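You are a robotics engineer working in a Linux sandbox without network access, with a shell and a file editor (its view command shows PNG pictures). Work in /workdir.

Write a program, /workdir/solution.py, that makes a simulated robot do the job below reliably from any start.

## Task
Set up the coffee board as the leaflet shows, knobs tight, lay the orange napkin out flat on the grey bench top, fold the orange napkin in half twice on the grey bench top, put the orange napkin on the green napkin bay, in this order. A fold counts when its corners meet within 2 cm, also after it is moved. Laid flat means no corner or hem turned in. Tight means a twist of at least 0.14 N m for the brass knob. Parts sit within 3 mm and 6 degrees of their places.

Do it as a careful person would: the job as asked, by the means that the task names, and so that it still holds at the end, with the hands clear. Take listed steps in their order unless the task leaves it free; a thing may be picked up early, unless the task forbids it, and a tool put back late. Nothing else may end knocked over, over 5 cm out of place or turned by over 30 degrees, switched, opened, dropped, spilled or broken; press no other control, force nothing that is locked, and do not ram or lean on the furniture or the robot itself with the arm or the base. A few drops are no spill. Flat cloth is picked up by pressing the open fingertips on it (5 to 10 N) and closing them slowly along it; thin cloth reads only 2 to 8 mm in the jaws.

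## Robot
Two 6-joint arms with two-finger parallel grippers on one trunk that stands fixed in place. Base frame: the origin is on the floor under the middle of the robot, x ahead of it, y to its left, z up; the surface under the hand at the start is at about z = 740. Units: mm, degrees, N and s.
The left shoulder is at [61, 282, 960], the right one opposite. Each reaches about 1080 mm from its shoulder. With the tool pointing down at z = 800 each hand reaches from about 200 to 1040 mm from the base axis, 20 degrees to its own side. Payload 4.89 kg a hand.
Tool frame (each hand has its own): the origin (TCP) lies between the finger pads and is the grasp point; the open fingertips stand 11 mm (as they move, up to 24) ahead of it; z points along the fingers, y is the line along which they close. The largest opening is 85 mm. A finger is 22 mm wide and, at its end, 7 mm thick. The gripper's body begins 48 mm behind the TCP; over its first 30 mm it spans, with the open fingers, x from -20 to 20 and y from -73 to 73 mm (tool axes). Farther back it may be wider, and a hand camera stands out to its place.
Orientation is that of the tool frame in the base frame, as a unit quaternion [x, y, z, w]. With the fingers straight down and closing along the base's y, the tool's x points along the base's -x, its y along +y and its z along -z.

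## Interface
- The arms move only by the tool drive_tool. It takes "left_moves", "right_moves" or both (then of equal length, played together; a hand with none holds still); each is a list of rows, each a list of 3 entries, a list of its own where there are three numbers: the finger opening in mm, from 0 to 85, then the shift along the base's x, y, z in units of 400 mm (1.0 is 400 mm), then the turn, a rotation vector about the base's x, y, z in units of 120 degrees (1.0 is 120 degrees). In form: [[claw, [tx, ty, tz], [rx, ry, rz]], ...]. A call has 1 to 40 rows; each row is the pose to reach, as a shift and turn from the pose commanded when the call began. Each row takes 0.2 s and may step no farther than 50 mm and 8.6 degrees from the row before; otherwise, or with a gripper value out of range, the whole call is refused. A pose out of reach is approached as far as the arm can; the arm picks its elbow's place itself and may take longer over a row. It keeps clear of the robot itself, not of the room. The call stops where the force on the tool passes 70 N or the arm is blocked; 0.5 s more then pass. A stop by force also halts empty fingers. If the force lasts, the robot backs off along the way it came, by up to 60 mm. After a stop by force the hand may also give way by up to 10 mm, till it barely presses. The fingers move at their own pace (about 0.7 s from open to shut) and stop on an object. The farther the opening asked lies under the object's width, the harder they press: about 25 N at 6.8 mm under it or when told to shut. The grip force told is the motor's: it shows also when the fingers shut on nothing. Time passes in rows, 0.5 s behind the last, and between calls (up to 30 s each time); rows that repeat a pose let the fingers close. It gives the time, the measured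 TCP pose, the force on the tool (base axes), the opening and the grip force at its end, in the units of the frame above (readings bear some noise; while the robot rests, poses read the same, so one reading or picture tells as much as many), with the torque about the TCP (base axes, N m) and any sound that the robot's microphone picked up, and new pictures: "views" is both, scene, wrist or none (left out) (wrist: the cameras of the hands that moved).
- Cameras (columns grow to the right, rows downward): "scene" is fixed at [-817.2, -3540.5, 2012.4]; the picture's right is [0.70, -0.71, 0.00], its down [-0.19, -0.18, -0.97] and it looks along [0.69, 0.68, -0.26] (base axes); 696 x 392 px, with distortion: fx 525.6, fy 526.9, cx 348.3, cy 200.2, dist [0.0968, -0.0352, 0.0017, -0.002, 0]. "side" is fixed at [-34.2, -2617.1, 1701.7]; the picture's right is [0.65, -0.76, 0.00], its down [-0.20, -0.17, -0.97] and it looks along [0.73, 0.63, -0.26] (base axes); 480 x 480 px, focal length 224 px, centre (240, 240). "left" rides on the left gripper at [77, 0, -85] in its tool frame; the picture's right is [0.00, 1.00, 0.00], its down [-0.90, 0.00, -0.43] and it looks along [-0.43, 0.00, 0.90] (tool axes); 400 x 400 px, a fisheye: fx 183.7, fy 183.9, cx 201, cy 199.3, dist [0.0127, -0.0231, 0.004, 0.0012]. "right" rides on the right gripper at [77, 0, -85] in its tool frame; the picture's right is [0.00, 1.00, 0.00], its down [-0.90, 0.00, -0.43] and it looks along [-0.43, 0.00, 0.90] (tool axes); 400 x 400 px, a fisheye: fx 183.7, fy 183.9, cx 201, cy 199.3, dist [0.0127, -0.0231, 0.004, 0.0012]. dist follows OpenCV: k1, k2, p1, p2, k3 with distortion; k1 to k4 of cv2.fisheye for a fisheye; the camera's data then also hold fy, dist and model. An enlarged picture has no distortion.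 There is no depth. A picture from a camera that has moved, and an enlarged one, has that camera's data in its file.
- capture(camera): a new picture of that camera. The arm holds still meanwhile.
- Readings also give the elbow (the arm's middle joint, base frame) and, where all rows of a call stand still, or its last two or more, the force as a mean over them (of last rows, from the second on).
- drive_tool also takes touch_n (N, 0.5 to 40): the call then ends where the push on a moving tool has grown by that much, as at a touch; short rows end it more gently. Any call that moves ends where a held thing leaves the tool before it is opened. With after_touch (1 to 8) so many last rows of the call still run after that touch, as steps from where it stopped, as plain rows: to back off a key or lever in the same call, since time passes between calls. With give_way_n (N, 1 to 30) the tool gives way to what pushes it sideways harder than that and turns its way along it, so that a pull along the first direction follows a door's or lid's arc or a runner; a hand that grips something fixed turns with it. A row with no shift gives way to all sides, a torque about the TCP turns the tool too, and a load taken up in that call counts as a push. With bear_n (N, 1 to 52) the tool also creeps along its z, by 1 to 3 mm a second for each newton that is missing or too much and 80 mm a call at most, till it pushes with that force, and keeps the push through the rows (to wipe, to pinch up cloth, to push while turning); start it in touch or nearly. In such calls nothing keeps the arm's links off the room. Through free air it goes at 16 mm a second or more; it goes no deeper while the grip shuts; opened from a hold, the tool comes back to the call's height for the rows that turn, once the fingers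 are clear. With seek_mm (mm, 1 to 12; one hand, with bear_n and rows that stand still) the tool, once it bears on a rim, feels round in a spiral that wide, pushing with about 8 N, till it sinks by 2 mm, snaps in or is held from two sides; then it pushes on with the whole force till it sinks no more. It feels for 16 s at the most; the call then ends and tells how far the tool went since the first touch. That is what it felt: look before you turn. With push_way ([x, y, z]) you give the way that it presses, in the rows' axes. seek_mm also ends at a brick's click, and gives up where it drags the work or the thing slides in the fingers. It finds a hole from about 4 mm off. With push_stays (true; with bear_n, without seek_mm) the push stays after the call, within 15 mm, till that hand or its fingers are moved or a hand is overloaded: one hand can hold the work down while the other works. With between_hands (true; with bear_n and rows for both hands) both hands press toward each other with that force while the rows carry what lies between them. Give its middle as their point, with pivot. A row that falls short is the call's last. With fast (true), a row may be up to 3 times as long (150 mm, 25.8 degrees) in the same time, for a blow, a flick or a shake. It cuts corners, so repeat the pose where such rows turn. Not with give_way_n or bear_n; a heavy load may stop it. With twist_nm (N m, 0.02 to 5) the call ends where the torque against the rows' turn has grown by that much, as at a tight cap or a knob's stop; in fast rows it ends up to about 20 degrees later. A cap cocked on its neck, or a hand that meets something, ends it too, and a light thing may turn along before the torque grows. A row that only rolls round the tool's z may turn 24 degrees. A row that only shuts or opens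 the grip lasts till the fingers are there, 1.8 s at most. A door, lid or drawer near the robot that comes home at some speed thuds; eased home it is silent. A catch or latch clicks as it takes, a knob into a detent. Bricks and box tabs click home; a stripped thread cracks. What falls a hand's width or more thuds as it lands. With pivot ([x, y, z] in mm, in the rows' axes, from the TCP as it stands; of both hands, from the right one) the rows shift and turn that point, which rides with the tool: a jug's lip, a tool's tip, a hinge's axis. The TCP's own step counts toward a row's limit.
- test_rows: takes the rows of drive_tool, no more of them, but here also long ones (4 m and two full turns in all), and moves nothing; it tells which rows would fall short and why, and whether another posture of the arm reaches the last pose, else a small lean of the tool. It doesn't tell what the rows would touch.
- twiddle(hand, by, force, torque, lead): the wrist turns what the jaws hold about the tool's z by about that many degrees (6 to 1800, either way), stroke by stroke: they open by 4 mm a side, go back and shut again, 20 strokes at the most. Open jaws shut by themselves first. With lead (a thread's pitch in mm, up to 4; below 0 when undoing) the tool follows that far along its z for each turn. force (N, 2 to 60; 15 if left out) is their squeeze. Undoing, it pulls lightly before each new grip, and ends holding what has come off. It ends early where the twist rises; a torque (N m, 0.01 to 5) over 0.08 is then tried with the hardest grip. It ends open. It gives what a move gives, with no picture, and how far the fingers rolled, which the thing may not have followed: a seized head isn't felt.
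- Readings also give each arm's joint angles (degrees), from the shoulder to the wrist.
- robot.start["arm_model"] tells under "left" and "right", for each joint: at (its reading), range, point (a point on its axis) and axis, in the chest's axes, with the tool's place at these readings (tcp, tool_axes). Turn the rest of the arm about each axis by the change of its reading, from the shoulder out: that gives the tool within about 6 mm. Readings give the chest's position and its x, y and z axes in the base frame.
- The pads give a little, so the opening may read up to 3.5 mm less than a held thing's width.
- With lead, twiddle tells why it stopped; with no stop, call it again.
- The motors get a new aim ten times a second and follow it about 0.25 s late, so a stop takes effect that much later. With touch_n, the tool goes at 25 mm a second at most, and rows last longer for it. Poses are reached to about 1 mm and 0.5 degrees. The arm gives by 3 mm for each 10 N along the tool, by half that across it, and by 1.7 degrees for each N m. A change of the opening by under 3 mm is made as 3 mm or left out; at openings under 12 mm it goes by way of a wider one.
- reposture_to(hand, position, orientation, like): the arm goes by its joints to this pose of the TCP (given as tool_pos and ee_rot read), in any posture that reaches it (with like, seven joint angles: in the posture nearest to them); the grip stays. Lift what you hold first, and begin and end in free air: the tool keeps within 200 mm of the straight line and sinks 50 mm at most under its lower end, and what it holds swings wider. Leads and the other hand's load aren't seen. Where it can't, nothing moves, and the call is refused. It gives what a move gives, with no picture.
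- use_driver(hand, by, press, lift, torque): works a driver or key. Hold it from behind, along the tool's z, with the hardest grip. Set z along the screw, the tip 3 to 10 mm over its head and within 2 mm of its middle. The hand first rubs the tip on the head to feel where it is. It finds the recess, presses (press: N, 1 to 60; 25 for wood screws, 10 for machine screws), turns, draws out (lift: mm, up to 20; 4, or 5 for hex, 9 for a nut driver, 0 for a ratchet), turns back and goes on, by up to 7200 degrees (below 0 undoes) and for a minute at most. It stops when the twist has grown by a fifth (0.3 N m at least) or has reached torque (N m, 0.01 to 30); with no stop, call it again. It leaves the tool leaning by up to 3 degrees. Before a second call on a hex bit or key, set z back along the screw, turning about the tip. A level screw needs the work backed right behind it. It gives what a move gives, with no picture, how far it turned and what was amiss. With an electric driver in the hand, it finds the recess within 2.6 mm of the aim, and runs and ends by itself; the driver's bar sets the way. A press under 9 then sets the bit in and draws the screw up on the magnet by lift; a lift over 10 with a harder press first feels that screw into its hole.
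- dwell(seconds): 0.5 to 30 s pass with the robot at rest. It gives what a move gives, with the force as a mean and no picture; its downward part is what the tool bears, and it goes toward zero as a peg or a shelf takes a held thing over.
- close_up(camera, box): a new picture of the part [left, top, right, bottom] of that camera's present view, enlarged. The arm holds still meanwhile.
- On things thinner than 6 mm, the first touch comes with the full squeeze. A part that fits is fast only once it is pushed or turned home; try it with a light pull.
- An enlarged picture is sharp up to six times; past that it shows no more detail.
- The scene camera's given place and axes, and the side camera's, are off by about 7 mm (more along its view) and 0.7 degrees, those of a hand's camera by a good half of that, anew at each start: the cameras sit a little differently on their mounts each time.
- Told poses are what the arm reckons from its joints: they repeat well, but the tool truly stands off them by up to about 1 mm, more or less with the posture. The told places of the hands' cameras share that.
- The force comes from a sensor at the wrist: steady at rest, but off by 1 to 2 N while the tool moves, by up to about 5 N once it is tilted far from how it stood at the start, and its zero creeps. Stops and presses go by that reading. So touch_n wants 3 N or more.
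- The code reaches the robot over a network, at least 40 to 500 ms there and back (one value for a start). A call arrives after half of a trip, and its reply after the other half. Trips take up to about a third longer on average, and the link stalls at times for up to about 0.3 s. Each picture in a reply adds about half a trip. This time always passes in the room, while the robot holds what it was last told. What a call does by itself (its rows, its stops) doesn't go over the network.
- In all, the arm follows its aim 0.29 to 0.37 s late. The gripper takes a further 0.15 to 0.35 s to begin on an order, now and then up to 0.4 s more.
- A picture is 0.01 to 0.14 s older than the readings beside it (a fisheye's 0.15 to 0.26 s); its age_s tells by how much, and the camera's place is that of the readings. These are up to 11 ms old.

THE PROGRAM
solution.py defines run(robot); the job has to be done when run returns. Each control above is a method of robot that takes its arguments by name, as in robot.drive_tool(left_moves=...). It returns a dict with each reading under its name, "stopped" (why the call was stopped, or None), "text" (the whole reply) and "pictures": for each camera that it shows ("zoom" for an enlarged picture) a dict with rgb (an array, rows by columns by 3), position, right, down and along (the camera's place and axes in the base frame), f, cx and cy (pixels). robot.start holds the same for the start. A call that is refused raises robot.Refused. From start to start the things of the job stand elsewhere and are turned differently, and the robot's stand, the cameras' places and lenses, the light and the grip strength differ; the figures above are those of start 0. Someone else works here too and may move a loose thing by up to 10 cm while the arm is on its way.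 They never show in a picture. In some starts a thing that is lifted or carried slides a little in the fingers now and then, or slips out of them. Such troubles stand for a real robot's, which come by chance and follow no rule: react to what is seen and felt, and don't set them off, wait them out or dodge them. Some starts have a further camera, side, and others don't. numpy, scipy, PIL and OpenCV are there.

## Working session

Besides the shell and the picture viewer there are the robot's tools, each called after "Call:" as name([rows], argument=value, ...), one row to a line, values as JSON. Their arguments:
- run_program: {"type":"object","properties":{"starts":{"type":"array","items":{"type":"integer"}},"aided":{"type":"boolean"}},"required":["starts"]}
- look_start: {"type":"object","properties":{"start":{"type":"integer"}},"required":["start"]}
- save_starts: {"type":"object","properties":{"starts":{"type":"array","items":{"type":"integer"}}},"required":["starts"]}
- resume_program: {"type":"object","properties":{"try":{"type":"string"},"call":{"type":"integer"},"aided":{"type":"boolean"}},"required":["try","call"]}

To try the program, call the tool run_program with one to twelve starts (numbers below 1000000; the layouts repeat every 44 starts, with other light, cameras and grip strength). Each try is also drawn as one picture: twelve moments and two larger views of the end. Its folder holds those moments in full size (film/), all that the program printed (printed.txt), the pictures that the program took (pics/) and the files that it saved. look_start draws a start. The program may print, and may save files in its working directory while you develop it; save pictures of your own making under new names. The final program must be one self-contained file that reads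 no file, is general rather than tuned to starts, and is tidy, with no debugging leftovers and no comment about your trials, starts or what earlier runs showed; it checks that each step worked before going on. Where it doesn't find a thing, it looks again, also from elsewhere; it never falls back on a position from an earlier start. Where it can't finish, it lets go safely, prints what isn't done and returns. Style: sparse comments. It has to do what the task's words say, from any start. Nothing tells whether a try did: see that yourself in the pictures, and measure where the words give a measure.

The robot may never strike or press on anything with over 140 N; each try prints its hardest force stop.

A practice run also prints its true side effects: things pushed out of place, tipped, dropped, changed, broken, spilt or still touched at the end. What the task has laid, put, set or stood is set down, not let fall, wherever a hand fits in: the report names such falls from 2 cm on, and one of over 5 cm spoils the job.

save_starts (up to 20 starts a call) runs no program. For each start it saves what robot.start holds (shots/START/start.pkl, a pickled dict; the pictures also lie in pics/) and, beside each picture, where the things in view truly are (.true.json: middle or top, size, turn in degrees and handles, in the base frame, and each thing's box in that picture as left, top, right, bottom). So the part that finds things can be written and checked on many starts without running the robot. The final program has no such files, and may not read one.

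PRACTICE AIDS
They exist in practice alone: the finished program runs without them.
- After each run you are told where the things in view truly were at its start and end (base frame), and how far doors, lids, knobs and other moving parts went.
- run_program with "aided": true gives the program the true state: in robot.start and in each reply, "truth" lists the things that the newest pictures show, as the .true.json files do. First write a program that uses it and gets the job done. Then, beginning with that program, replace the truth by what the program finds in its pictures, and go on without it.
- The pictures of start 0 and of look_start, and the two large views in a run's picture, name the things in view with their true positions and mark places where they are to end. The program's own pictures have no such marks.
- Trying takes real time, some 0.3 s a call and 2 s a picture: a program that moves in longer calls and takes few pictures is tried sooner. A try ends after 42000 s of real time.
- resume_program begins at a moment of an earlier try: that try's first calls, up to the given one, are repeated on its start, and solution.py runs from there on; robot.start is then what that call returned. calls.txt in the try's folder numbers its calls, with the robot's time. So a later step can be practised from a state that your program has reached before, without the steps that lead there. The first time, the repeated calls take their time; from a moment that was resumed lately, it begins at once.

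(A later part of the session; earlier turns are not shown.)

```bash
cd /workdir && cat dev/cx.py dev/c10.py dev/shim.py dev/states.py dev/mk.sh dev/devhead.py dev/last.sh
```

```text
def nap(b,tag=''):
    if not true(b,'orange napkin'): picture(b.right)
    if not true(b,'orange napkin'): picture(b.left)
    t=true(b,'orange napkin')[0]; C=np.array(t['own_corners'],float)
    if tag: log(tag,'t',int(b.now['time']),str((C-[0,0,740]).astype(int).tolist()).replace(' ',''),'sides',*norm(C-np.roll(C,-1,0)).round().astype(int),'open',t['lies_open'],'top',int(t['top_z']-740))
    return C
SH=[0]
def save(im,tag):
    cv2.putText(im,tag,(2,20),0,.7,(0,0,0),2); SH[0]+=1; cv2.imwrite(f's{SH[0]:02d}.png',im)
def mark(v,c,tag,reach=200):
    b=v.hand.bot; g=Grid.around(c,reach,reach/200); im=v.sample(v.project(g.points(741)))[::-1,::-1,::-1].astype(np.uint8).copy()
    C=nap(b,tag); keep('nap',v,C)
    for i,p in enumerate(C):
        q=400-g.cells(v.lift(v.project(p),741))[::-1]; q=tuple(int(x) for x in q); cv2.circle(im,q,2,(255,0,0),-1); cv2.putText(im,f'{i}:{int(p[2]-740)}',q,0,.55,(255,0,0))
    save(im,f"{tag} {true(b,'orange napkin')[0]['lies_open']}"); return C
def shot(sc,c,tag,reach=200,h=None):
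    h=h or sc.bot.right; park(sc,h.other); travel(sc,h,at(c,1060)+[35,0,0],(0,0),85)
    return mark(close_up(h,ring(at(c,740),reach)),c,tag,reach)
def peek(h,p,tag,r=35):
    v=close_up(h,np.r_[ring(p,r),[p+r*UP]]); save(v.rgb[::-1,::-1,::-1].astype(np.uint8).copy(),tag)
def ends(C):
    o=np.argsort(-C[:,0]); far=C[o[:2]]; near=C[o[2:]]; return far[np.argsort(-far[:,1])],near[np.argsort(-near[:,1])]
def side(b,c,tag,r=230,cam='scene'):
    if not hasattr(b,'fixed'): b.fixed={}
    if cam not in b.fixed: b.fixed[cam]=b.call('capture',camera=cam)['pictures'][cam]
    d=b.fixed[cam]; l=np.column_stack([d[k] for k in('right','down','along')]).T@(np.array(c,float)-d['position'])
    u=l[:2]/l[2]*d['f']+[d['cx'],d['cy']]; h=r/l[2]*d['f']*np.array([1.78,1])
    im=b.call('close_up',camera=cam,box=[int(x) for x in np.r_[u-h,u+h]])['pictures']['zoom']['rgb']
    save(cv2.resize(np.asarray(im)[:,153:543,::-1].astype(np.uint8),(400,400)),tag)
def pinch2(sc,nips,opening,force=7,by=4):
    """nips: hand -> (point,yaw,tilt,creep)"""
    b=sc.bot
    for h in sorted(nips,key=lambda h:h.side):
        p,yaw,tilt,_=nips[h]
        if norm((h.pos-p)[:2])>45 or abs(wrap(h.turn[0]-yaw))>30 or abs(h.turn[1]-tilt)>10: travel(sc,h,fingertips(p,60,tilt,yaw),(yaw,tilt),opening)
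    guarded(drive_all(b,{h:[(fingertips(p,25,t,y),(y,t),opening),(fingertips(p,3,t,y,opening),),(None,)] for h,(p,y,t,_) in nips.items()},step=25))
    ws=[opening]*5+list(np.arange(opening-by,by/2,-by))+[0]*4
    rows={h.name+'_moves':[[float(w),list(np.array(n[3],float)*(1-w/opening)/400),[0,0,0]] for w in ws] for h,n in nips.items()}
    t0=b.now['time']; r=b.call('drive_tool',**rows,bear_n=force,push_way=[0,0,-1])
    for h in nips: h.claw=0.0
    w0=[h.width for h in nips]; f0=[h.force.tolist() for h in nips]
    drive_all(b,{h:[(h.pos+14*UP,),(None,)] for h in nips},step=7)
    log('  pinch dt',round(b.now['time']-t0,1),w0,[h.width for h in nips],f0,[h.force.tolist() for h in nips],r['stopped'])
    return [h for h in nips if has_cloth(h)]
def tips(h): return h.pos+h.rot.apply(tip(0)*UP)
def sweep(b,stops,step=35,**o):
    """stops: list of {hand:(point,height,yaw,tilt)}"""
    return drive_all(b,{h:[(fingertips(s[h][0],s[h][1],s[h][3],s[h][2]),(s[h][2],s[h][3])) for s in stops] for h in stops[0]},step=step,**o)
def hem(sc,C,pair,al,ins,op,creep=1.0,tilt=0,force=7):
    L,R=sc.bot.hands; e=unit(at(pair[0]-pair[1],0)); n=np.cross(e,UP); n=n*np.sign(n@(C.mean(0)-pair[0]))
    N={h:(p-h.side*e*al+n*(ins+11*np.cos(np.radians(tilt))*(tilt!=0)),heading(e)-90,tilt,-h.side*e*op/2*creep) for h,p in zip((L,R),pair)}
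    got=pinch2(sc,N,op,force); C=nap(sc.bot)
    log('   ',(al,ins,op,creep,tilt),'corner rel',*[(np.array([n,h.side*e,UP])@(C[norm(C-h.pos).argmin()]-tips(h))).round() for h in (L,R)],'W',int(span(sc.bot)[2]))
    return len(got)==2
def taut(b,most=35):
    e=unit(at(b.left.pos-b.right.pos,0)); W=span(b)[2]
    r=b.call('drive_tool',**{h.name+'_moves':[[0,list(e*h.side*k*2/400),[0,0,0]] for k in range(1,most//2+1)] for h in b.hands},touch_n=3)
    log('  taut',int(W),int(span(b)[2]),b.left.force[1],b.right.force[1],b.left.width,b.right.width,(r['stopped'] or '')[:20]); return span(b)[2]
def pose(p,z,turn): return (at(p,BENCH+z)-frame(*turn).apply(tip(0)*UP),turn)
def slide(sc,pins,force=4,op=30):
    """pins: hand -> (point,yaw,goal,goal yaw)"""
    b=sc.bot
    for h in sorted(pins,key=lambda h:h.side):
        p,yaw,_,_=pins[h]; travel(sc,h,fingertips(p,50),(yaw,0),op)
    guarded(drive_all(b,{h:[(fingertips(p,3,0,y,op),),(None,)] for h,(p,y,_,_) in pins.items()},step=25))
    n=int(max(max(norm((g-p)[:2])/10,abs(gy-y)/6) for p,y,g,gy in pins.values()))+1
    ss=[0]*3+list(np.arange(1,n+1)/n)+[1,1]
    r=b.call('drive_tool',**{h.name+'_moves':[[op,list(at(g-p,0)*s/400),[0,0,(gy-y)*s/120]] for s in ss] for h,(p,y,g,gy) in pins.items()},bear_n=force)
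    for h,(p,y,g,gy) in pins.items(): h.turn[0]+=gy-y
    log('  slide',[h.force for h in pins],r['stopped'])
    drive_all(b,{h:[(h.pos+15*UP,),(h.pos+60*UP,)] for h in pins},step=15)
def face(sc,X,ys,rolls,op=50):
    b=sc.bot
    r=drive_all(b,{h:[pose((X-30,y),120,(0,45,rolls[h]/2))+(op,),pose((X-60,y),90,(0,90,rolls[h])),pose((X-60,y),1,(0,90,rolls[h])),(None,),(None,)] for h,y in ys.items()})
    log('  level',r['stopped'],[(tips(h).round(),b.now[h.name+'_joint angles']) for h in ys])
    for h in ys: save(picture(h).rgb[:,:,::-1].astype(np.uint8).copy(),'hand')
    r=drive_all(b,{h:[pose((X-4,y),1,(0,90,rolls[h])),(None,)] for h,y in ys.items()},step=12)
    squeeze(ys,[0,0]); log('  faces',r['stopped'],[(h.width,h.force) for h in ys]); nap(b,'gripped')
def st(b,p,h,f,t,W,toe=0): return {k:(at(p,0)+k.side*W/2*way(f+90),h,f+k.side*toe,t) for k in b.hands}
def tang(sc,C,pair,d,op,creep=1.0,force=7):
    L,R=sc.bot.hands; e=unit(at(pair[0]-pair[1],0)); n=np.cross(e,UP); n=n*np.sign(n@(C.mean(0)-pair[0])); toe=-45*np.sign(n[0])
    N={h:(p+(n-h.side*e)*d*.707,heading(e)-90+h.side*toe,0,-h.side*e*op/2*creep*.7) for h,p in zip((L,R),pair)}
    got=pinch2(sc,N,op,force); C=nap(sc.bot)
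    log('   tang',(d,op),'corner rel',*[(np.array([n,h.side*e,UP])@(C[norm(C-h.pos).argmin()]-tips(h))).round() for h in (L,R)],'W',int(span(sc.bot)[2]))
    return len(got)==2,toe
def unpinch(b,creeps,op,force,by=4):
    ws=[0]*3+[12]*2+list(np.arange(12+by,op+1,by)); ws+=[ws[-1]]*2
    r=b.call('drive_tool',**{h.name+'_moves':[[float(w),list(np.array(c,float)*w/op/400),[0,0,0]] for w in ws] for h,c in creeps.items()},bear_n=force)
    for h in creeps: h.claw=float(ws[-1])
    log('  unpinch',op,force,[(h.force,(h.pos[2]-tip(op)-740).round(1)) for h in creeps],r['stopped']); nap(b,'  pressed')
    drive_all(b,{h:[(h.pos+12*UP,),(h.pos+60*UP,)] for h in creeps},step=10)
def sidehem(sc,C,pair,al,ins,op,force=7):
    L,R=sc.bot.hands; e=unit(at(pair[0]-pair[1],0)); n=np.cross(e,UP); n=n*np.sign(n@(C.mean(0)-pair[0]))
    N={h:(p-h.side*e*ins+n*al,heading(e)-90+h.side*90,0,n*op/2) for h,p in zip((L,R),pair)}
    got=pinch2(sc,N,op,force); C=nap(sc.bot)
    log('   side',(al,ins,op),'corner rel',*[(np.array([n,h.side*e,UP])@(C[norm(C-h.pos).argmin()]-tips(h))).round() for h in (L,R)],'W',int(span(sc.bot)[2]))
    return len(got)==2
def one(h,pts,step=30,**o):
    return h.go(*[(fingertips(p,z),(y,0)) for p,z,y in pts],step=step,**o)
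def dab(b,spots,force=8):
    """spots: hand -> (point,yaw)"""
    drive_all(b,{h:[(fingertips(p,35),(y,0),0),(None,),(fingertips(p,12),),(fingertips(p,1),),(None,)] for h,(p,y) in spots.items()},step=30)
    squeeze(spots,[0]*3,bear_n=force)
    drive_all(b,{h:[(fingertips(p,35),)] for h,(p,y) in spots.items()},step=18)
def two(b,stops,W,t,step=30,**o):
    """stops: (middle,height,facing)"""
    return sweep(b,[{k:(at(p,0)+k.side*W/2*way(f+90),h,f-k.side*90,t) for k in b.hands} for p,h,f in stops],step,**o)
def rel(b,C,f):
    m=(tips(b.left)+tips(b.right))/2; log('    rel',str((np.array([way(f),way(f+90),UP])@(C-m).T).T.round().astype(int).tolist()).replace(' ',''))
def spread(b,tag):
    C=nap(b); d=norm(C[:,None]-C); log(tag,'spread',int(d.max()),'mean',C.mean(0).round(),str((C-C.mean(0)).round().astype(int).tolist()).replace(' ',''),true(b,'orange napkin')[0]['lies_open']); return C
def pad(h,p,z,f=0,T=55,w=0,roll=None):
    """pose that puts the lower pad's tip at p, height z"""
    turn=(f,T,SROLL[h.name] if roll is None else roll); zz=frame(f,T).apply(UP); d=frame(f,T).apply([1,0,0])
    return (at(p,BENCH+z)-zz*tip(w)-d*w/2,turn,w)
SROLL={'left':90,'right':-90}
SC=[1]
def scoop(b,X,ys,f=-55,T=52,op=46,deep=-34,roll=None):
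    x=X-2.5-11*abs(np.sin(np.radians(f))); P=lambda h,dx,z,w=op:pad(h,(x+dx,ys[h]),z,f,T,w,roll)
    r=drive_all(b,{h:[P(h,-45,30),P(h,-45,deep),(None,),P(h,0,deep),(None,),(None,)] for h in ys},step=20)
    log('  under',r['stopped'],[(tips(h).round(),h.force) for h in ys]); 
    for h in ys: peek(h,at((X-12,ys[h]),735),'under',40)
    r=drive_all(b,{h:[P(h,0,3),(None,)]+[P(h,dx,5,w) for dx,w in ((2,34),(4,22),(5,12),(5,0),(5,0),(5,0),(5,0))] for h in ys},step=8)
    C=nap(b); log('  scoop',r['stopped'],[(h.width,h.force,(frame(f,T).inv().apply(C[norm(C-tips(h)).argsort()[:SC[0]]]-tips(h))).round().tolist()) for h in ys])
    for h in ys: peek(h,at((X-12,ys[h]),748),'held',40)
    return all(has_cloth(h) for h in ys)
def pair(b,stops,W,f=-55,step=30,**o):
    """stops: (middle,height,tilt[,yaw])"""
    return drive_all(b,{h:[pad(h,at(s[0],0)+h.side*W/2*way(90),s[1],(s+(f,))[3],s[2]) for s in stops] for h in b.hands},step=step,**o)
def run(robot):
    b,sc=restore(robot,STATES[11]); L,R=b.hands; X=425; yc=-60; c=np.array([X+130,yc,740.]); f=-55; T=52
    C=nap(b,'start'); far,near=ends(C)
    slide(sc,{h:(p+[55,-h.side*30,0],0,at([X-21+55,p[1]-h.side*30-70],740),0) for h,p in zip(b.hands,near)})
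    C=nap(b,'slid'); far,near=ends(C)
    ys={L:near[0,1]-14,R:near[1,1]+2}
    drive_all(b,{h:[pad(h,(X,y),90,f/2,25,46,SROLL[h.name]/2),pad(h,(X-55,y),40,f,T,46)] for h,y in ys.items()})
    if not scoop(b,X,ys): return
    side(b,(470,yc,770),'held',150)
    y=np.mean(list(ys.values())); W=ys[L]-ys[R]
    pair(b,[((X+20,y),60,50)],W); W+=-span(b)[2]+taut(b)-4
    pair(b,[((X+80,y),180,40),((X+110,y),275,35),((X-40,y),275,35),((X-45,y),215,35),((X-45,y),215,35)],W); C=nap(b,'hang'); side(b,(420,yc,840),'hang',170)
    pair(b,[((X+20,y),205,35),((X+100,y),160,35),((X+150,y),115,35),((X+150,y),115,35)],W,step=25); C=nap(b,'laid'); side(b,(500,yc,800),'laid',150)
    low=np.argsort(C[:,2])[:2]; over=np.hypot(X-C[low,0],740-C[low,2]).mean(); log('over',over)
    dx=over-21
    pair(b,[((X+150+dx,y),115,35),((X+150+dx,y),115,35)],W,step=10); C=nap(b,'pulled')
    for h in b.hands: save(picture(h).rgb[:,:,::-1].astype(np.uint8).copy(),'hand')
    pair(b,[((X+110,y),115,40),((X+50,y),80,45),((X+50,y),80,45)],W,step=25); C=nap(b,'half'); y+=C[low,1].mean()-(C[:,1].sum()-C[low,1].sum())/2
    pair(b,[((X+10,y),40,T),((X-7,y),12,T),((X-7,y),12,T)],W,step=15); nap(b,'placed'); side(b,(470,yc,770),'placed',130)
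    drive_all(b,{h:[pad(h,(X-7,y+h.side*W/2),12,f,T,16)]*4+[pad(h,(X-42,y+h.side*W/2+10),16,f,T,16),pad(h,(X-55,y+h.side*W/2+10),50,f,T,16)] for h in b.hands},step=8); nap(b,'free'); side(b,(470,yc,770),'out',130)
    drive_all(b,{h:[(h.pos+80*UP,(0,0,0))] for h in b.hands}); shot(sc,(X+60,yc,740),'fold1',170)
ARM={'left': {'at': [11.33, 13.51, 0.0, 89.94, 103.45, 90.0, 11.36], 'range': [[-170.0, 170.0], [-95.0, 112.0], [0.0, 0.0], [2.0, 164.0], [-66.0, 273.0], [-170.0, 170.0], [-175.0, 175.0]], 'point': [[60.0, 420.0, 0.0], [32.9, 284.7, 0.0], [32.9, 284.7, 0.0], [155.9, 393.6, 413.2], [529.8, 318.7, 322.1], [504.8, 194.2, 322.1], [602.9, 174.6, 222.1]], 'axis': [[0.0, 0.0, -1.0], [0.1965, 0.9805, 0.0], [0.0, 0.0, 0.0], [0.1965, 0.9805, 0.0], [-0.1965, -0.9805, 0.0], [0.9805, -0.1965, 0.0001], [-0.0001, 0.0001, 1.0]], 'slides': [False, False, False, False, False, False, False], 'tcp': [602.9, 174.5, 80.1], 'tool_axes': [[-1.0, -0.0005, -0.0001], [-0.0005, 1.0, -0.0001], [0.0001, -0.0001, -1.0]]}, 'right': {'at': [-1.73, 16.61, 0.0, 86.59, 103.27, 89.95, -1.7], 'range': [[-170.0, 170.0], [-95.0, 112.0], [0.0, 0.0], [2.0, 164.0], [-66.0, 273.0], [-170.0, 170.0], [-175.0, 175.0]], 'point': [[60.0, -420.0, 0.0], [64.2, -282.1, 0.0], [64.2, -282.1, 0.0], [181.7, -416.7, 407.3], [563.1, -428.2, 317.7], [567.0, -301.2, 317.7], [667.1, -304.2, 217.9]], 'axis': [[0.0, 0.0, 1.0], [0.0301, 0.9995, 0.0], [0.0, 0.0, 0.0], [0.0301, 0.9995, 0.0], [-0.0301, -0.9995, 0.0], [-0.9995, 0.0301, -0.0013], [0.0013, 0.0008, -1.0]], 'slides': [False, False, False, False, False, False, False], 'tcp': [667.2, -304.1, 75.8], 'tool_axes': [[-1.0, 0.0005, -0.0013], [0.0005, 1.0, 0.0008], [0.0013, 0.0008, -1.0]]}}
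class Shim:
    def __init__(s,robot):
        s.r=robot; st=dict(robot.start); pics={}
        for n in ('left','right'):
            rep=robot.capture(camera=n); st.update(rep); pics[n]=rep['pictures'][n]
        st['pictures']=pics; st.setdefault('arm_model',ARM); s.start=st
    def __getattr__(s,k): return getattr(s.r,k)
def resumed(robot):
    b=Bot(Shim(robot))
    for h in b.hands:
        h.claw=0.0 if h.width<9 else min(85.0,h.width); z=h.rot.apply(UP); h.turn[0]=heading(h.rot.apply([0,1,0]))-90
        h.turn[1]=round(np.degrees(np.arctan2(z@way(h.turn[0]),-z[2])))
    return b
def restore(robot,state):
    b=resumed(robot); sc=Scene(b); K={k.name:k for k in COUNTS}
    sc.things=[Thing(K[n],Place(p,y)) for n,p,y in state['things']]; sc.fronts=state['fronts']
    for h,(m,w) in zip(b.hands,state['hands']): h.mount=np.array(m); h.white=np.array(w)
    return b,sc
STATES={0: {'things': [('board', [758.23, 264.58, 740.0], -92.99), ('leaflet', [891.1, -100.07, 740.0], -90.64), ('bridge', [802.26, 168.89, 858.0], -93.37), ('filter', [800.79, 169.96, 876.0], -93.05), ('mug', [801.8, 169.71, 748.0], -94.7), ('glass', [692.42, 108.97, 748.0], -93.04), ('lid', [698.9, 235.79, 781.7], -93.09), ('milk pot', [695.62, 170.93, 748.0], -92.99), ('sugar pot', [698.62, 235.47, 748.0], -93.13), ('dripper', [801.49, 169.32, 856.5], -93.08), ('post holder', [747.48, -239.39, 740.0], 81.63), ('knob', [804.46, 226.69, 868.0], -93.03), ('knob', [798.34, 111.14, 868.0], -93.1), ('post', [797.74, 112.67, 748.0], -93.19), ('post', [804.07, 226.2, 748.0], -93.09)], 'fronts': [471.0], 'hands': [([-2.72, -3.129, -4.277, -0.361, 0.131, -0.437], [213.27685546875, 194.857421875, 157.59375]), ([-5.907, 1.788, 5.49, -0.06, 0.069, 0.369], [195.29248046875, 175.1181640625, 147.375])]}, 4: {'things':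 [('board', [783.5, 248.59, 740.0], -90.71), ('leaflet', [915.3, 32.54, 740.0], -106.11), ('filter', [830.13, 154.48, 876.0], -90.69), ('mug', [829.98, 155.84, 748.0], -90.81), ('glass', [723.26, 91.27, 748.0], -90.62), ('dripper', [829.68, 155.04, 856.5], -90.69), ('lid', [725.11, 217.46, 781.7], -90.7), ('milk pot', [724.14, 152.07, 748.0], -90.58), ('sugar pot', [724.86, 217.51, 748.0], -90.75), ('post holder', [845.67, -161.34, 740.0], 78.61), ('knob', [830.45, 212.67, 868.0], -90.69), ('post', [829.23, 97.97, 748.0], -90.76), ('post', [830.99, 212.46, 748.0], -90.5), ('knob', [829.31, 97.82, 868.0], -90.67), ('bridge', [830.42, 155.47, 858.0], -90.59)], 'fronts': [522.0], 'hands': [([2.679, -1.067, 1.234, -0.217, 0.039, -0.188], [208.6533203125, 201.4853515625, 180.54541015625]), ([-0.301, 2.179, -9.107, 0.33, 0.399, -0.433], [215.970703125, 216.248046875, 202.791015625])]}, 11: {'things': [('board', [706.99, 404.76, 740.0], -92.06), ('leaflet', [902.49, 13.16, 740.0], -86.11), ('bridge', [751.54, 311.06, 858.0], -92.4), ('filter', [751.38, 309.12, 876.0], -92.52), ('mug', [751.37, 310.02, 748.0], -92.33), ('glass', [642.05, 248.52, 748.0], -92.48), ('dripper', [750.75, 309.23, 856.5], -92.51), ('lid', [648.24, 375.38, 781.7], -92.52), ('milk pot', [644.35, 309.75, 748.0], -92.52), ('sugar pot', [647.86, 374.85, 748.0], -92.6), ('post holder', [882.22, -101.59, 740.0], 104.79), ('knob', [753.7, 366.46, 868.0], -92.54), ('post', [749.57, 253.14, 748.0], -92.06), ('post', [753.7, 368.06, 748.0], -92.06), ('knob', [748.7, 251.38, 868.0], -92.54)], 'fronts': [421.0], 'hands': [([3.321, -1.999, -2.02, -0.069, -0.228, 0.023], [201.05615234375, 196.82275390625, 179.8583984375]), ([-0.662, -0.645, -3.938, 0.147, 0.142, 0.159], [200.03271484375, 196.2099609375, 180.49609375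])]}, 6: {'things': [('board', [743.83, 375.47, 740.0], -92.55), ('leaflet', [930.23, 8.12, 740.0], -86.95), ('bridge', [787.33, 280.57, 858.0], -92.41), ('filter', [787.44, 281.01, 876.0], -92.55), ('mug', [787.88, 281.62, 748.0], -92.63), ('dripper', [787.45, 280.34, 856.5], -92.53), ('lid', [684.11, 347.23, 781.7], -92.53), ('milk pot', [681.63, 281.34, 748.0], -92.48), ('sugar pot', [684.12, 347.2, 748.0], -92.61), ('glass', [677.76, 220.34, 748.0], -92.52), ('post holder', [818.46, -98.3, 740.0], 62.53), ('knob', [789.6, 339.07, 868.0], -92.55), ('post', [784.3, 223.97, 748.0], -92.53), ('post', [790.0, 338.39, 748.0], -92.52), ('knob', [785.32, 223.52, 868.0], -92.58)], 'fronts': [471.0], 'hands': [([1.299, -4.553, 3.683, -0.105, -0.26, 0.129], [218.7080078125, 201.625, 179.2138671875]), ([0.42, -0.793, 8.583, 0.15, 0.032, 0.737], [253.15625, 231.0263671875, 203.0])]}, 5: {'things': [('board', [751.87, 283.37, 740.0], -91.51), ('leaflet', [923.05, -62.54, 740.0], -91.22), ('bridge', [797.37, 189.23, 858.0], -91.6), ('filter', [797.84, 189.52, 876.0], -91.51), ('mug', [797.28, 189.65, 748.0], -92.28), ('glass', [689.69, 126.93, 748.0], -91.44), ('dripper', [797.17, 189.19, 856.5], -91.55), ('lid', [692.03, 254.1, 781.7], -91.56), ('milk pot', [690.49, 189.28, 748.0], -91.43), ('sugar pot', [692.17, 253.72, 748.0], -91.62), ('post holder', [770.76, -206.18, 740.0], 56.49), ('knob', [798.62, 247.76, 868.0], -91.5), ('post', [795.6, 131.98, 748.0], -91.57), ('post', [798.64, 247.3, 748.0], -91.84), ('knob', [796.18, 132.34, 868.0], -91.52)], 'fronts': [472.0], 'hands': [([4.086, 1.047, -3.237, 0.195, -0.261, -0.22], [195.61328125, 185.3818359375, 164.2626953125]), ([-2.634, 1.516, 5.073, 0.091, -0.383, -0.159], [217.0, 206.41162109375, 184.4453125])]}, 35: {'things': [('board',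 [722.19, 315.34, 740.0], -90.91), ('leaflet', [843.8, -112.14, 740.0], -93.79), ('bridge', [768.61, 221.94, 858.0], -91.32), ('filter', [768.05, 221.6, 876.0], -91.02), ('mug', [768.9, 222.37, 748.0], -91.34), ('glass', [661.18, 157.4, 748.0], -90.94), ('dripper', [767.98, 221.87, 856.5], -91.0), ('lid', [663.78, 283.81, 781.7], -91.01), ('milk pot', [661.82, 219.32, 748.0], -90.87), ('sugar pot', [663.44, 284.61, 748.0], -91.04), ('knob', [769.24, 279.02, 868.0], -90.96), ('knob', [767.62, 164.03, 868.0], -91.06), ('post', [769.63, 279.58, 748.0], -90.91), ('post holder', [673.61, -189.37, 740.0], 88.79), ('post', [767.79, 164.6, 748.0], -90.91)], 'fronts': [421.0], 'hands': [([1.285, -0.603, -1.171, 0.442, 0.275, -0.421], [191.87060546875, 191.892578125, 176.0126953125]), ([2.195, 1.74, 3.92, -0.018, 0.001, 0.226], [174.625, 164.31494140625, 144.25])]}}
#!/bin/bash
# usage: mk.sh experiment.py  -> solution.py = src + dev helpers + experiment
cd /workdir; cat src/*.py dev/devhead.py "$@" > solution.py; python3 -c "import ast;ast.parse(open('/workdir/solution.py').read())"; date
# ---- dev only
import time as _time, pickle as _pickle
_T0=[None]
def log(*a):
    with open('log.txt','a') as f:
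        with np.printoptions(precision=2,suppress=True,linewidth=200): print(*[round(x,2) if isinstance(x,float) else x for x in a],file=f)
_N=[0]
def trace(bot,name,args,reply):
    _N[0]+=1
    if _T0[0] is None: _T0[0]=_time.time()
    hs=[h for h in bot.hands if h.name+'_moves' in args or args.get('hand')==h.name or args.get('camera')==h.name]
    o={k:v for k,v in args.items() if not k.endswith('_moves')}
    extra=[l for l in reply['text'].split('\n') if not l.startswith(('time','left_','right_','chest','left joints','right joints'))]
    with open('trace.txt','a') as f:
        print(_N[0],f"t={bot.now['time']} rt={_time.time()-_T0[0]:.0f}",name,o,*[f"{h.name} {h.pos.tolist()} w={h.width} F={h.force.tolist()}" for h in hs if name!='close_up'],'STOP:'+str(reply['stopped']) if reply.get('stopped') else '',extra if name!='close_up' else '',file=f)
def true(bot,name):
    t=bot.now.get('truth'); 
    if t is None: return []
    t=t['things'] if isinstance(t,dict) else t
    return [x for x in t if x['name']==name]
# ---- end dev
_K=[0]
def keep(tag,v,extra=None):
    _K[0]+=1
    with open(f'v{_K[0]:03d}_{tag}.pkl','wb') as f:
        _pickle.dump(dict(tag=tag,hand=v.hand.name,data=dict(v.data),tool=(v.tool[0],v.tool[1].as_quat(),v.tool[2]),extra=extra,mount=v.hand.mount,white=v.hand.white,call=_N[0]),f)
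_NM={'coffee board':'board','coffee dripper':'dripper','mesh filter':'filter','enamel mug':'mug','sugar pot':'sugar pot','milk pot':'milk pot','small water glass':'glass','sugar pot lid':'lid','stand bridge':'bridge','stand post':'post','brass knob':'knob','post holder':'post holder','leaflet':'leaflet'}
def versus(bot,name,place):
    t=bot.now.get('truth')
    if t is None: return ''
    t=t['things'] if isinstance(t,dict) else t
    c=[x for x in t if _NM.get(x['name'])==name and 'centre' in x]
    if not c: return 'no truth'
    x=min(c,key=lambda x:norm(np.array(x['centre'])-place.pos)); p=at(x['centre'],x['foot_top_z'][0])
    if name=='mug': p=p-10.5*way(x['yaw']-90)
    return f"[err {np.round(place.pos-p,1).tolist()} yaw {wrap(place.yaw-x['yaw'],90 if name=='post' else 180):.1f} truetilt {x['tilt']}]"
#!/bin/bash
d=$(ls -d /workdir/runs/* | tail -1); date; cut -c1-220 $d/log.txt; python3 /workdir/dev/mg.py $d/s[0-9]*.png -c ${1:-4} -s ${2:-340}; tail -1 $d/calls.txt
```

```bash
cd /workdir && cat src/b_view.py src/e_scene.py src/f_moves.py
```

```text
# ---------------------------------------------------------------- pictures

class View:
    """A hand camera's picture, with the camera's place corrected by the measured mount error."""

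    def __init__(self, picture, hand):
        self.data, self.hand = picture, hand
        self.rgb = np.asarray(picture["rgb"], np.float32)
        self.told = np.column_stack([picture[k] for k in ("right", "down", "along")])
        self.focal = np.array([picture["f"], picture.get("fy", picture["f"])])
        self.middle = np.array([picture["cx"], picture["cy"]]) - 0.5
        self.lens = picture["dist"] if picture.get("model") == "fisheye" else None
        self.tool = (hand.pos, hand.rot, hand.width)
        self.mounted(hand.mount)

    def mounted(self, mount):
        self.eye = np.asarray(self.data["position"], float) + self.told @ mount[:3]
        self.axes = self.told @ Rot.from_rotvec(mount[3:], degrees=True).as_matrix()

    def bulge(self, angle):
        return 1 + sum(k * angle ** (2 * i + 2) for i, k in enumerate(self.lens))

    def project(self, points):
        local = (np.asarray(points, float) - self.eye) @ self.axes
        if self.lens is None:
            flat = local[..., :2] / np.maximum(local[..., 2:], 1e-3)
        else:
            radius = norm(local[..., :2]) + 1e-9
            angle = np.minimum(np.arctan2(radius, local[..., 2]), 1.5)
            flat = local[..., :2] * (angle * self.bulge(angle) / radius)[..., None]
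        return flat * self.focal + self.middle

    def rays(self, pixels):
        flat = (np.asarray(pixels, float) - self.middle) / self.focal
        depth = np.ones(flat.shape[:-1])
        if self.lens is not None:
            radius = angle = norm(flat) + 1e-9
            for _ in range(6):
                angle = radius / self.bulge(angle)
            flat, depth = flat * (np.sin(angle) / radius)[..., None], np.cos(angle)
        return unit(np.concatenate([flat, depth[..., None]], -1) @ self.axes.T)

    def lift(self, pixels, z):
        rays = self.rays(pixels)
        return self.eye + rays * ((z - self.eye[2]) / np.minimum(rays[..., 2], -1e-3))[..., None]

    def sample(self, pixels, image=None):
        grid = np.asarray(pixels, np.float32)
        flat = grid.reshape(grid.shape[0], -1, 2)
        image = self.rgb if image is None else image
        out = cv2.remap(image, flat[..., 0], flat[..., 1], cv2.INTER_LINEAR, borderMode=cv2.BORDER_REPLICATE)
        return out.reshape(grid.shape[:-1] + image.shape[2:])

    def inside(self, pixels, margin=2):
        size = np.array(self.rgb.shape[1::-1])
        ok = ((pixels >= margin) & (pixels <= size - 1 - margin)).all(-1)
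        return ok if self.lens is None else ok & (norm(pixels - self.middle) < 0.48 * size[0])

    def shows(self, points):
        """Whether points are in the picture and not behind the hand's own fingers."""
        pos, rot, opening = self.tool
        eye, local = (self.eye - pos) @ rot.as_matrix(), (points - pos) @ rot.as_matrix()
        seen = self.inside(self.project(points), 4)
        for x in (12, 0, -12):
            cut = eye + (local - eye) * ((eye[0] - x) / np.maximum(eye[0] - local[..., 0], 1e-3))[..., None]
            out, back = np.abs(cut[..., 1]) - opening / 2, tip(opening) - cut[..., 2]
            finger = (back > -2) & (out > -1.5 - np.maximum(back - 38, 0)) & (out < np.clip(back, 15, 36))
            seen &= (local[..., 0] > x) | ~(finger | (cut[..., 2] < -40))
        return seen

    def tones(self, points):
        """Lightness, redness and blueness as logarithms, against the bench's own colour."""
        colour = np.log((self.sample(self.project(points)) / self.hand.white + 0.04) / 1.04)
        return np.stack([colour.mean(-1), colour[..., 0] - colour[..., 1], colour[..., 2] - colour[..., 1]], -1)


class Grid:
    """A level raster over the bench: rows run along x, columns along y."""

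    def __init__(self, low, high, pitch):
        self.low, self.pitch = np.array(low[:2], float), pitch
        self.shape = tuple(np.ceil((np.array(high[:2]) - self.low) / pitch).astype(int) + 1)

    @classmethod
    def around(cls, centre, reach, pitch):
        return cls(np.array(centre[:2]) - reach, np.array(centre[:2]) + reach, pitch)

    def points(self, z):
        cells = np.stack(np.meshgrid(*map(np.arange, self.shape), indexing="ij"), -1)
        return self.place(cells, z)

    def place(self, cells, z):
        xy = self.low + np.asarray(cells, float) * self.pitch
        return np.concatenate([xy, np.full(xy.shape[:-1] + (1,), z)], -1)

    def cells(self, points):
        return (np.asarray(points, float)[..., :2] - self.low) / self.pitch

    def read(self, image, points, order=1):
        return ndimage.map_coordinates(image, np.moveaxis(self.cells(points), -1, 0), order=order, mode="nearest")


TONES = {
    "wood": ((-1.3, 0.2), (0.05, 0.42), (-0.95, -0.28)),
    "green": ((-3.0, -0.7), (-0.9, -0.18), (-0.5, 0.0)),
    "brown": ((-3.0, -0.8), (0.28, 0.7), (-0.62, -0.15)),
    "brass": ((-2.6, 0.2), (0.0, 0.85), (-2.2, -0.66)),
    "red": ((-2.2, -0.2), (0.55, 1.8), (-0.42, 0.15)),
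    "orange": ((-2.4, 0.3), (0.27, 1.3), (-1.1, -0.2)),
    "blue": ((-1.3, 0.0), (-0.7, -0.13), (0.04, 0.4)),
    "black": ((-3.3, -0.8), (-0.1, 0.22), (-0.2, 0.12)),
    "dark": ((-3.0, -0.45), (0.03, 0.7), (-0.62, 0.0)),
    "dim": ((-1.4, -0.35), (-0.1, 0.15), (-0.17, 0.08)),
    "pale": ((-0.5, 0.4), (-0.08, 0.1), (-0.1, 0.12)),
    "plain": ((-1.3, 0.4), (-0.1, 0.13), (-0.2, 0.12)),
}


def likeness(tones, name):
    low, high = np.array(TONES[name]).T
    return np.clip(1 - (np.maximum(low - tones, tones - high) / [0.3, 0.07, 0.07]).max(-1), 0, 1)


def balance(view):
    """Takes the bench's colour from a wide picture."""
    points = Grid((520, -300), (950, 700), 6).points(BENCH)
    colours = view.sample(view.project(points))[view.shows(points)]
    view.hand.white = np.median(colours[colours.min(1) >= np.percentile(colours.min(1), 45)], 0)


def picture(hand):
    return View(hand.bot.call("capture", camera=hand.name)["pictures"][hand.name], hand)


def close_up(hand, points):
    """An enlarged picture that takes in the given points."""
    start = hand.bot.robot.start
    first = start["pictures"][hand.name]
    carry = hand.rot * Rot.from_quat(start[hand.name + "_ee_rot"]).inv()
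    data = dict(first, position=hand.pos + carry.apply(first["position"] - np.array(start[hand.name + "_tool_pos"])),
                **{k: carry.apply(first[k]) for k in ("right", "down", "along")})
    wide = View(data, hand)
    pixels = wide.project(np.reshape(points, (-1, 3)))
    centre, half = (pixels.min(0) + pixels.max(0)) / 2, max(np.ptp(pixels, axis=0).max() / 2 + 2, 16)
    box = np.clip(np.r_[centre - half, centre + half], 0, wide.rgb.shape[0]).round().astype(int)
    if min(box[2:] - box[:2]) < 12:
        raise Trouble("the place to look at is out of the camera's view")
    return View(hand.bot.call("close_up", camera=hand.name, box=box.tolist())["pictures"]["zoom"], hand)


def dots(xs, ys, z):
    return [(x, y, z) for x in xs for y in ys]


def ring(centre, radius, count=12):
    return np.asarray(centre, float) + radius * way(np.arange(count) * 360.0 / count)


# ---------------------------------------------------------------- what stands where

class Thing:
    """A thing in its place; seat is its place on the board once it is fitted, held its place in the hand."""

    def __init__(self, kind, place):
        self.kind, self.place, self.seat, self.held, self.gripped = kind, place, None, None, None

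    def gaps(self, points):
        """Level and upright distances of points from each of the thing's solids."""
        local, solids = self.place.local(points)[..., None, :], self.kind.solids
        beyond = np.abs(local[..., :2] - solids[:, :2]) - solids[:, 2:4]
        return norm(np.maximum(beyond, 0)) + np.minimum(beyond.max(-1), 0) - solids[:, 4], local[..., 2] - solids[:, 5]

    def silhouette(self, view):
        return cv2.convexHull(np.clip(view.project(self.place.world(self.kind.shell)), -4000, 4000).astype(np.int32))


def body(hand, pos, turn, opening):
    """Points on the underside of the hand and wrist."""
    half, end = opening / 2, tip(opening)
    finger = np.array([(11, half, end), (11, half + 7, end), (11, half + 13, end - 6), (13, half + 14, end - 38),
                       (15, half + 33, end - 47), (15, half + 32, end - 62), (14, 61 + half / 4.5, end - 85)])
    points = [finger * [x, y, 1] for x in (1, 0, -1) for y in (1, -1)]
    points += [dots((-20, 20), (-20, 0, 20), -48), dots((-56, -40, 66, 82), (-15, 0, 15), -84),
               dots((96,), (-14, 14), -105), ring(-102 * UP, 38), ring(-190 * UP, 45, 8)]
    rot = frame(*turn)
    joint, wrist = hand.posture(pos, rot)[3], pos - rot.apply(hand.length * UP)
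    shell = np.r_[ring(-35 * UP, 55, 6), [-68 * UP]]
    return np.concatenate([rot.apply(np.concatenate(points)) + pos, joint + shell, (joint + wrist) / 2 + shell])


def doubt(kind, shift=2.0, turn=3.0, rise=0.0, lean=0.0):
    return [shift, shift, rise, lean, lean, turn if kind.period else 0]


def borne_out(kind, place, view, expected):
    """Whether the picture shows the thing there; colours fade in the hand's shadow, so edges do for a known one."""
    edges, colours = support(kind.edges, place, view), colouring(kind, place, view)
    log('   check', kind.name, place.pos, round(place.yaw, 1), edges, colours)  #dev
    keep(kind.name.replace(' ', '_'), view, (place.pos, place.rot.as_quat()))  #dev
    if kind is LEAFLET:
        return edges > 0.4 and edges + colours > 0.95
    if kind is POST:
        return edges > 0.66
    return edges > 0.61 and (expected or colours > 0.3) or kind is KNOB and min(edges, colours) > 0.44


def pinpoint(hand, kind, guess, reach, expected=False, view=None):
    """The exact place of a thing that should stand near the guess, or None."""
    view = view or close_up(hand, kind.hull(guess, reach / 2 + 3))
    extent = norm(kind.points[:, :2]).max()
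    pitch = max(1.0, extent / 70)
    corners = view.lift(view.project(kind.hull(guess, reach + 14)), BENCH)
    corners = np.clip(corners, guess.pos - 500, guess.pos + 500)
    chart = Chart(view, Grid(corners.min(0), corners.max(0), pitch))
    spread = np.degrees(min(reach / extent, 0.75))
    yaws = guess.yaw + np.linspace(-spread, spread, 9) if kind.period else [guess.yaw]
    _, place = chart.search(kind, Grid.around(guess.pos, reach, pitch), guess.pos[2], yaws, 1)[0]
    if kind is MUG:
        _, place = chart.search(kind, Grid.around(place.pos, 2, pitch), guess.pos[2], np.arange(0, 360, 6.0), 1)[0]
    slack, reaches = doubt(kind, lean=1.0 * (kind is POST)), np.array([2, 1.2, 0.7, 0.5]) * pitch
    place = max((fit(kind.edges, start, [view], slack, reaches) for start in (place, Place(guess.pos, guess.yaw))),
                key=lambda place: support(kind.edges, place, view))
    return place if borne_out(kind, place, view, expected) else None


class Scene:
    AREA = Grid((400, -480), (1120, 880), 3.0)

    def __init__(self, bot):
        self.bot, self.things, self.cloth, self.fronts = bot, [], np.zeros((0, 3)), []

    @property
    def front(self):
        if not self.fronts:
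            raise Trouble("the bench's front edge was not found")
        return np.median(self.fronts)

    def all(self, kind):
        return [thing for thing in self.things if thing.kind is kind]

    def one(self, kind):
        if not self.all(kind):
            raise Trouble(f"the {kind.name} was not found")
        return self.all(kind)[0]

    def move_board(self, place):
        self.one(BOARD).place = place
        for thing in self.things:
            if thing.seat is not None:
                thing.place = place * thing.seat

    def missing(self):
        return [kind for kind, count in COUNTS.items() if len(self.all(kind)) < count]

    def room(self, spots, skip=()):
        """Level distance of bench spots from the nearest thing, the napkin and the front edge."""
        gaps = [thing.gaps(spots)[0].min(-1) for thing in self.things if thing not in skip]
        if len(self.cloth):
            gaps.append(norm(spots[..., None, :2] - self.cloth[:, :2]).min(-1) - 12)
        return np.min(gaps + [spots[..., 0] - self.front - 25], 0)

    def room_for(self, thing, spots, yaw):
        """The gap that would be left round the thing if it stood at these spots."""
        centres, radius = thing.kind.discs
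        return self.room(spots[..., None, :] + spin(yaw).apply(centres), [thing]).min(-1) - radius

    def crowding(self, points, skip=()):
        """How tight it is for points that come straight down to these places; infinite if they would touch."""
        if points[:, 2].min() < BENCH + 0.8:
            return np.inf
        cost = 0.0
        for thing in self.things:
            if thing not in skip and norm(thing.place.pos - points[0]) < thing.kind.radius + 380:
                level, upright = thing.gaps(points)
                gap = np.maximum(level, 4 * upright).min()
                cost += np.inf if gap < 2.5 else np.exp(-gap / 8)
        low = points[points[:, 2] < BENCH + 50]
        if len(low) and len(self.cloth):
            cost += 0.4 * np.exp(-norm(low[:, None, :2] - self.cloth[:, :2]).min() / 15)
        return cost

    def headroom(self, points, skip=(), margin=18):
        """By how much the points must be raised to pass over everything near them."""
        need = BENCH + 75 - points[..., 2].min()
        for thing in self.things:
            if thing not in skip:
                level, upright = thing.gaps(points)
                need = max(need, np.where(level < margin, margin - upright, -np.inf).max())
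        return need

    def open_to(self, view, points, skip=()):
        """Which points the picture shows, with no known thing before or behind them."""
        hidden = np.zeros(view.rgb.shape[:2], np.uint8)
        for thing in self.things:
            if thing not in skip:
                cv2.fillConvexPoly(hidden, thing.silhouette(view), 255)
        return view.shows(points) & (view.sample(view.project(points), cv2.dilate(hidden, np.ones((5, 5)))) == 0)

    def note_cloth(self, view):
        """Brings what is known of the napkin's place up to date."""
        grid = Grid(self.AREA.low - 40, (1000, 700), 4.0)
        points = grid.points(BENCH + 4)
        orange = self.open_to(view, points) & (likeness(view.tones(points), "orange") > 0.5)
        labels, _ = ndimage.label(ndimage.binary_opening(orange, iterations=2))
        areas = np.bincount(labels[labels > 0], minlength=1) * grid.pitch ** 2
        kept = self.cloth[~self.open_to(view, self.cloth)] if len(self.cloth) else self.cloth
        self.cloth = np.r_[kept, points[::3, ::3][(areas[labels] > 3000)[::3, ::3]]]

    def note_front(self, view):
        """Finds the bench's front edge: the first long straight edge on the way to the robot."""
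        xs, ys = np.arange(380.0, 580, 2), np.arange(-200.0, 200, 8) + view.eye[1]
        best = []
        for slope in np.linspace(-0.08, 0.08, 9):
            points = np.stack(np.broadcast_arrays(xs[:, None] + slope * (ys - ys.mean()), ys, BENCH), -1)
            step = norm(ndimage.gaussian_filter1d(view.tones(points), 1.0, axis=0, order=1))
            sharp = step - ndimage.median_filter(step, (11, 1)) > 0.012
            best.append((sharp & view.shows(points)).sum(1) / np.maximum(view.shows(points).sum(1), 25))
        share = np.max(best, 0)
        lines = xs[share > 0.75]
        if len(lines):
            self.fronts.append(lines[lines > lines.max() - 10].mean())

    def taken(self, kind, place, view):
        """Whether a likely place is merely a known thing, or a drawing on the leaflet."""
        for thing in self.things:
            if kind is LEAFLET:
                if thing.kind is BOARD and thing.place.local(place.pos)[1] < 105:
                    return True
            elif thing.kind is LEAFLET:
                if cv2.pointPolygonTest(thing.silhouette(view), view.project(place.pos).tolist(), False) > 0:
                    return True
            elif thing.gaps(place.pos)[0].min() < 5 and not (thing.kind is HOLDER and place.pos[2] > BENCH + 3):
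                return True
        return False

    def scan(self, hand, kinds=COUNTS):
        """Looks for whatever is still missing in what the hand's camera sees now."""
        view = picture(hand)
        if hand.white is None:
            balance(view)
        keep('scan', view)  #dev
        chart = Chart(view, Grid(self.AREA.low - 40, (1300, 930), 2.0))
        for kind in [kind for kind in self.missing() if kind in kinds]:
            yaws = np.arange(-115, -64, 5.0) if kind in (BOARD, LEAFLET) else [0.0] if kind is POST else None
            found = chart.search(kind, self.AREA, yaws=yaws, most=8)
            if kind is POST:
                found = [(1, holder.place * Place((x, 0, 6))) for holder in self.all(HOLDER) for x in (-28, 28)] + found
            found = [place for score, place in found if score > 0.15 and not self.taken(kind, place, view)]
            for guess in found[:COUNTS[kind] + 1 + 2 * (kind is POST)]:
                if kind in self.missing() and not self.taken(kind, guess, view) and view.shows(kind.hull(guess)).mean() > 0.6:
                    place = pinpoint(hand, kind, guess, 6 if guess.pos[2] > BENCH else 14)
                    if place is not None and not self.taken(kind, place, view):
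                        self.things.append(Thing(kind, place))
        self.note_cloth(view)
        if hand.mount.any():
            self.note_front(view)


# ---------------------------------------------------------------- moving about

def within_reach(hand, pos, turn):
    pos = np.array(pos, float)
    for _ in range(80):
        if hand.posture(pos, frame(*turn))[0] > 4:
            break
        pos += 5 * unit(at(hand.base - pos, 0)) * (1 if norm((pos - hand.base)[:2]) > 600 else -1)
    return pos


def guarded(reply):
    if reply["stopped"]:
        raise Trouble(f"a move was stopped: {reply['stopped']}")


def travel(scene, hand, goal, turn, opening=None, load=None):
    """Up, across and down to the goal, no higher than the things on the way demand; ends at rest."""
    start, goal = hand.pos, np.asarray(goal, float)
    turn = hand.unwound(start, hand.turn, goal, (list(turn) + [0.0, 0.0])[:3])
    level = 0.0
    for s in np.linspace(0, 1, int(max(norm((goal - start)[:2]) / 15, np.abs(turn - hand.turn).max() / 10)) + 2):
        pos, lean = at(start + (goal - start) * s, 900), hand.turn + (turn - hand.turn) * s
        points = body(hand, pos, lean, max(hand.width, opening or 0))
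        if load is not None:
            points = np.r_[points, load.kind.hull(Place(pos, frame(*lean)) * load.held)]
        level = max(level, 900 + scene.headroom(points, [load]))
    high = [at(start, max(level, start[2])), at(goal, max(level, goal[2]))]
    guarded(hand.go((within_reach(hand, high[0], hand.turn),), (within_reach(hand, high[1], turn), turn, opening),
                    (goal,), (None,), (None,)))


def park(scene, hand):
    """Takes a hand out of the other's way."""
    spot = np.array([430.0, 90 + hand.side * 560, 1010.0])
    if norm(hand.pos - spot) > 30:
        travel(scene, hand, spot, (0, 0), 85)


def look_over(scene, hand, spot, yaw=0.0, z=1080.0):
    """Holds the camera high over a spot, or as near to that as the arm reaches."""
    park(scene, hand.other)
    turn = (yaw, np.interp(spot[0], (600, 700), (0, 10)))
    travel(scene, hand, within_reach(hand, at(spot, z) + 60 * way(yaw), turn), turn, 85)


def calibrate(scene, hand):
    """Finds how the camera really sits on the hand, from several views of the board."""
    board = scene.one(BOARD)
    park(scene, hand.other)
    middle, views = board.place.world([93, 0, 16]), []
    for yaw, offset in ((0, (-40, 60, 290)), (75, (10, 70, 190)), (150, (-70, 30, 240)), (-75, (-30, -110, 230)),
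                        (0, (20, -90, 180)), (-150, (-90, -10, 210))):
        pos = within_reach(hand, middle + offset, (yaw, 0))
        if hand.reaches(pos, (yaw, 0), 0):
            travel(scene, hand, pos, (yaw, 0), 85)
            views.append(close_up(hand, ring(middle, 125)))
            keep('cal', views[-1])  #dev
    place = fit(BOARD.edges, board.place, views, [8, 8, 0, 0, 0, 2], (9, 7, 5, 4, 3, 2, 1.2, 0.8, 0.5), mount=True)
    log('calibrated', hand.name, hand.mount, place.pos, place.yaw, np.array([support(BOARD.edges, place, v) for v in views]))  #dev
    if np.median([support(BOARD.edges, place, view) for view in views]) < 0.7:
        hand.mount = np.zeros(6)
        return False
    board.place = place
    return True


def find_all(scene, kinds=COUNTS, near=None):
    """Looks from one place after another until none of these kinds is missing."""
    left, right = scene.bot.hands
    spots = [(left, (700, 300), 0), (right, (780, -120), 0), (left, (600, 560), 20), (right, (620, -150), -20),
             (left, (620, 80), -20), (right, (850, 0), 50), (right, (850, -300), -50), (left, (800, 620), 40),
             (left, (520, 300), 0), (left, (560, 720), 0), (right, (520, -50), 0)]
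    if near is not None:
        spots = [(left if near[1] > 60 else right, near, yaw) for yaw in (0, 60)] + spots
    for hand, spot, yaw in spots:
        if not set(kinds) & set(scene.missing()):
            break
        look_over(scene, hand, spot, yaw)
        scene.scan(hand, kinds)
    log('missing', [k.name for k in scene.missing() if k in kinds])  #dev


def survey(scene):
    scene.bot.together(*[[(at(hand.pos, max(hand.pos[2], 1060)), None, 85)] for hand in scene.bot.hands])
    find_all(scene, [BOARD, LEAFLET])
    for hand, spots in zip(scene.bot.hands, ([(580, 200), (580, 500)], [(580, -60), (800, -120)])):
        if not any(calibrate(scene, hand) for _ in range(2)):
            raise Trouble(f"the {hand.name} camera could not be checked against the board")
        for spot in spots:
            look_over(scene, hand, spot)
            scene.scan(hand, [kind for kind in COUNTS if hand.side < 0 or kind not in (HOLDER, POST, KNOB)])
    find_all(scene)
```

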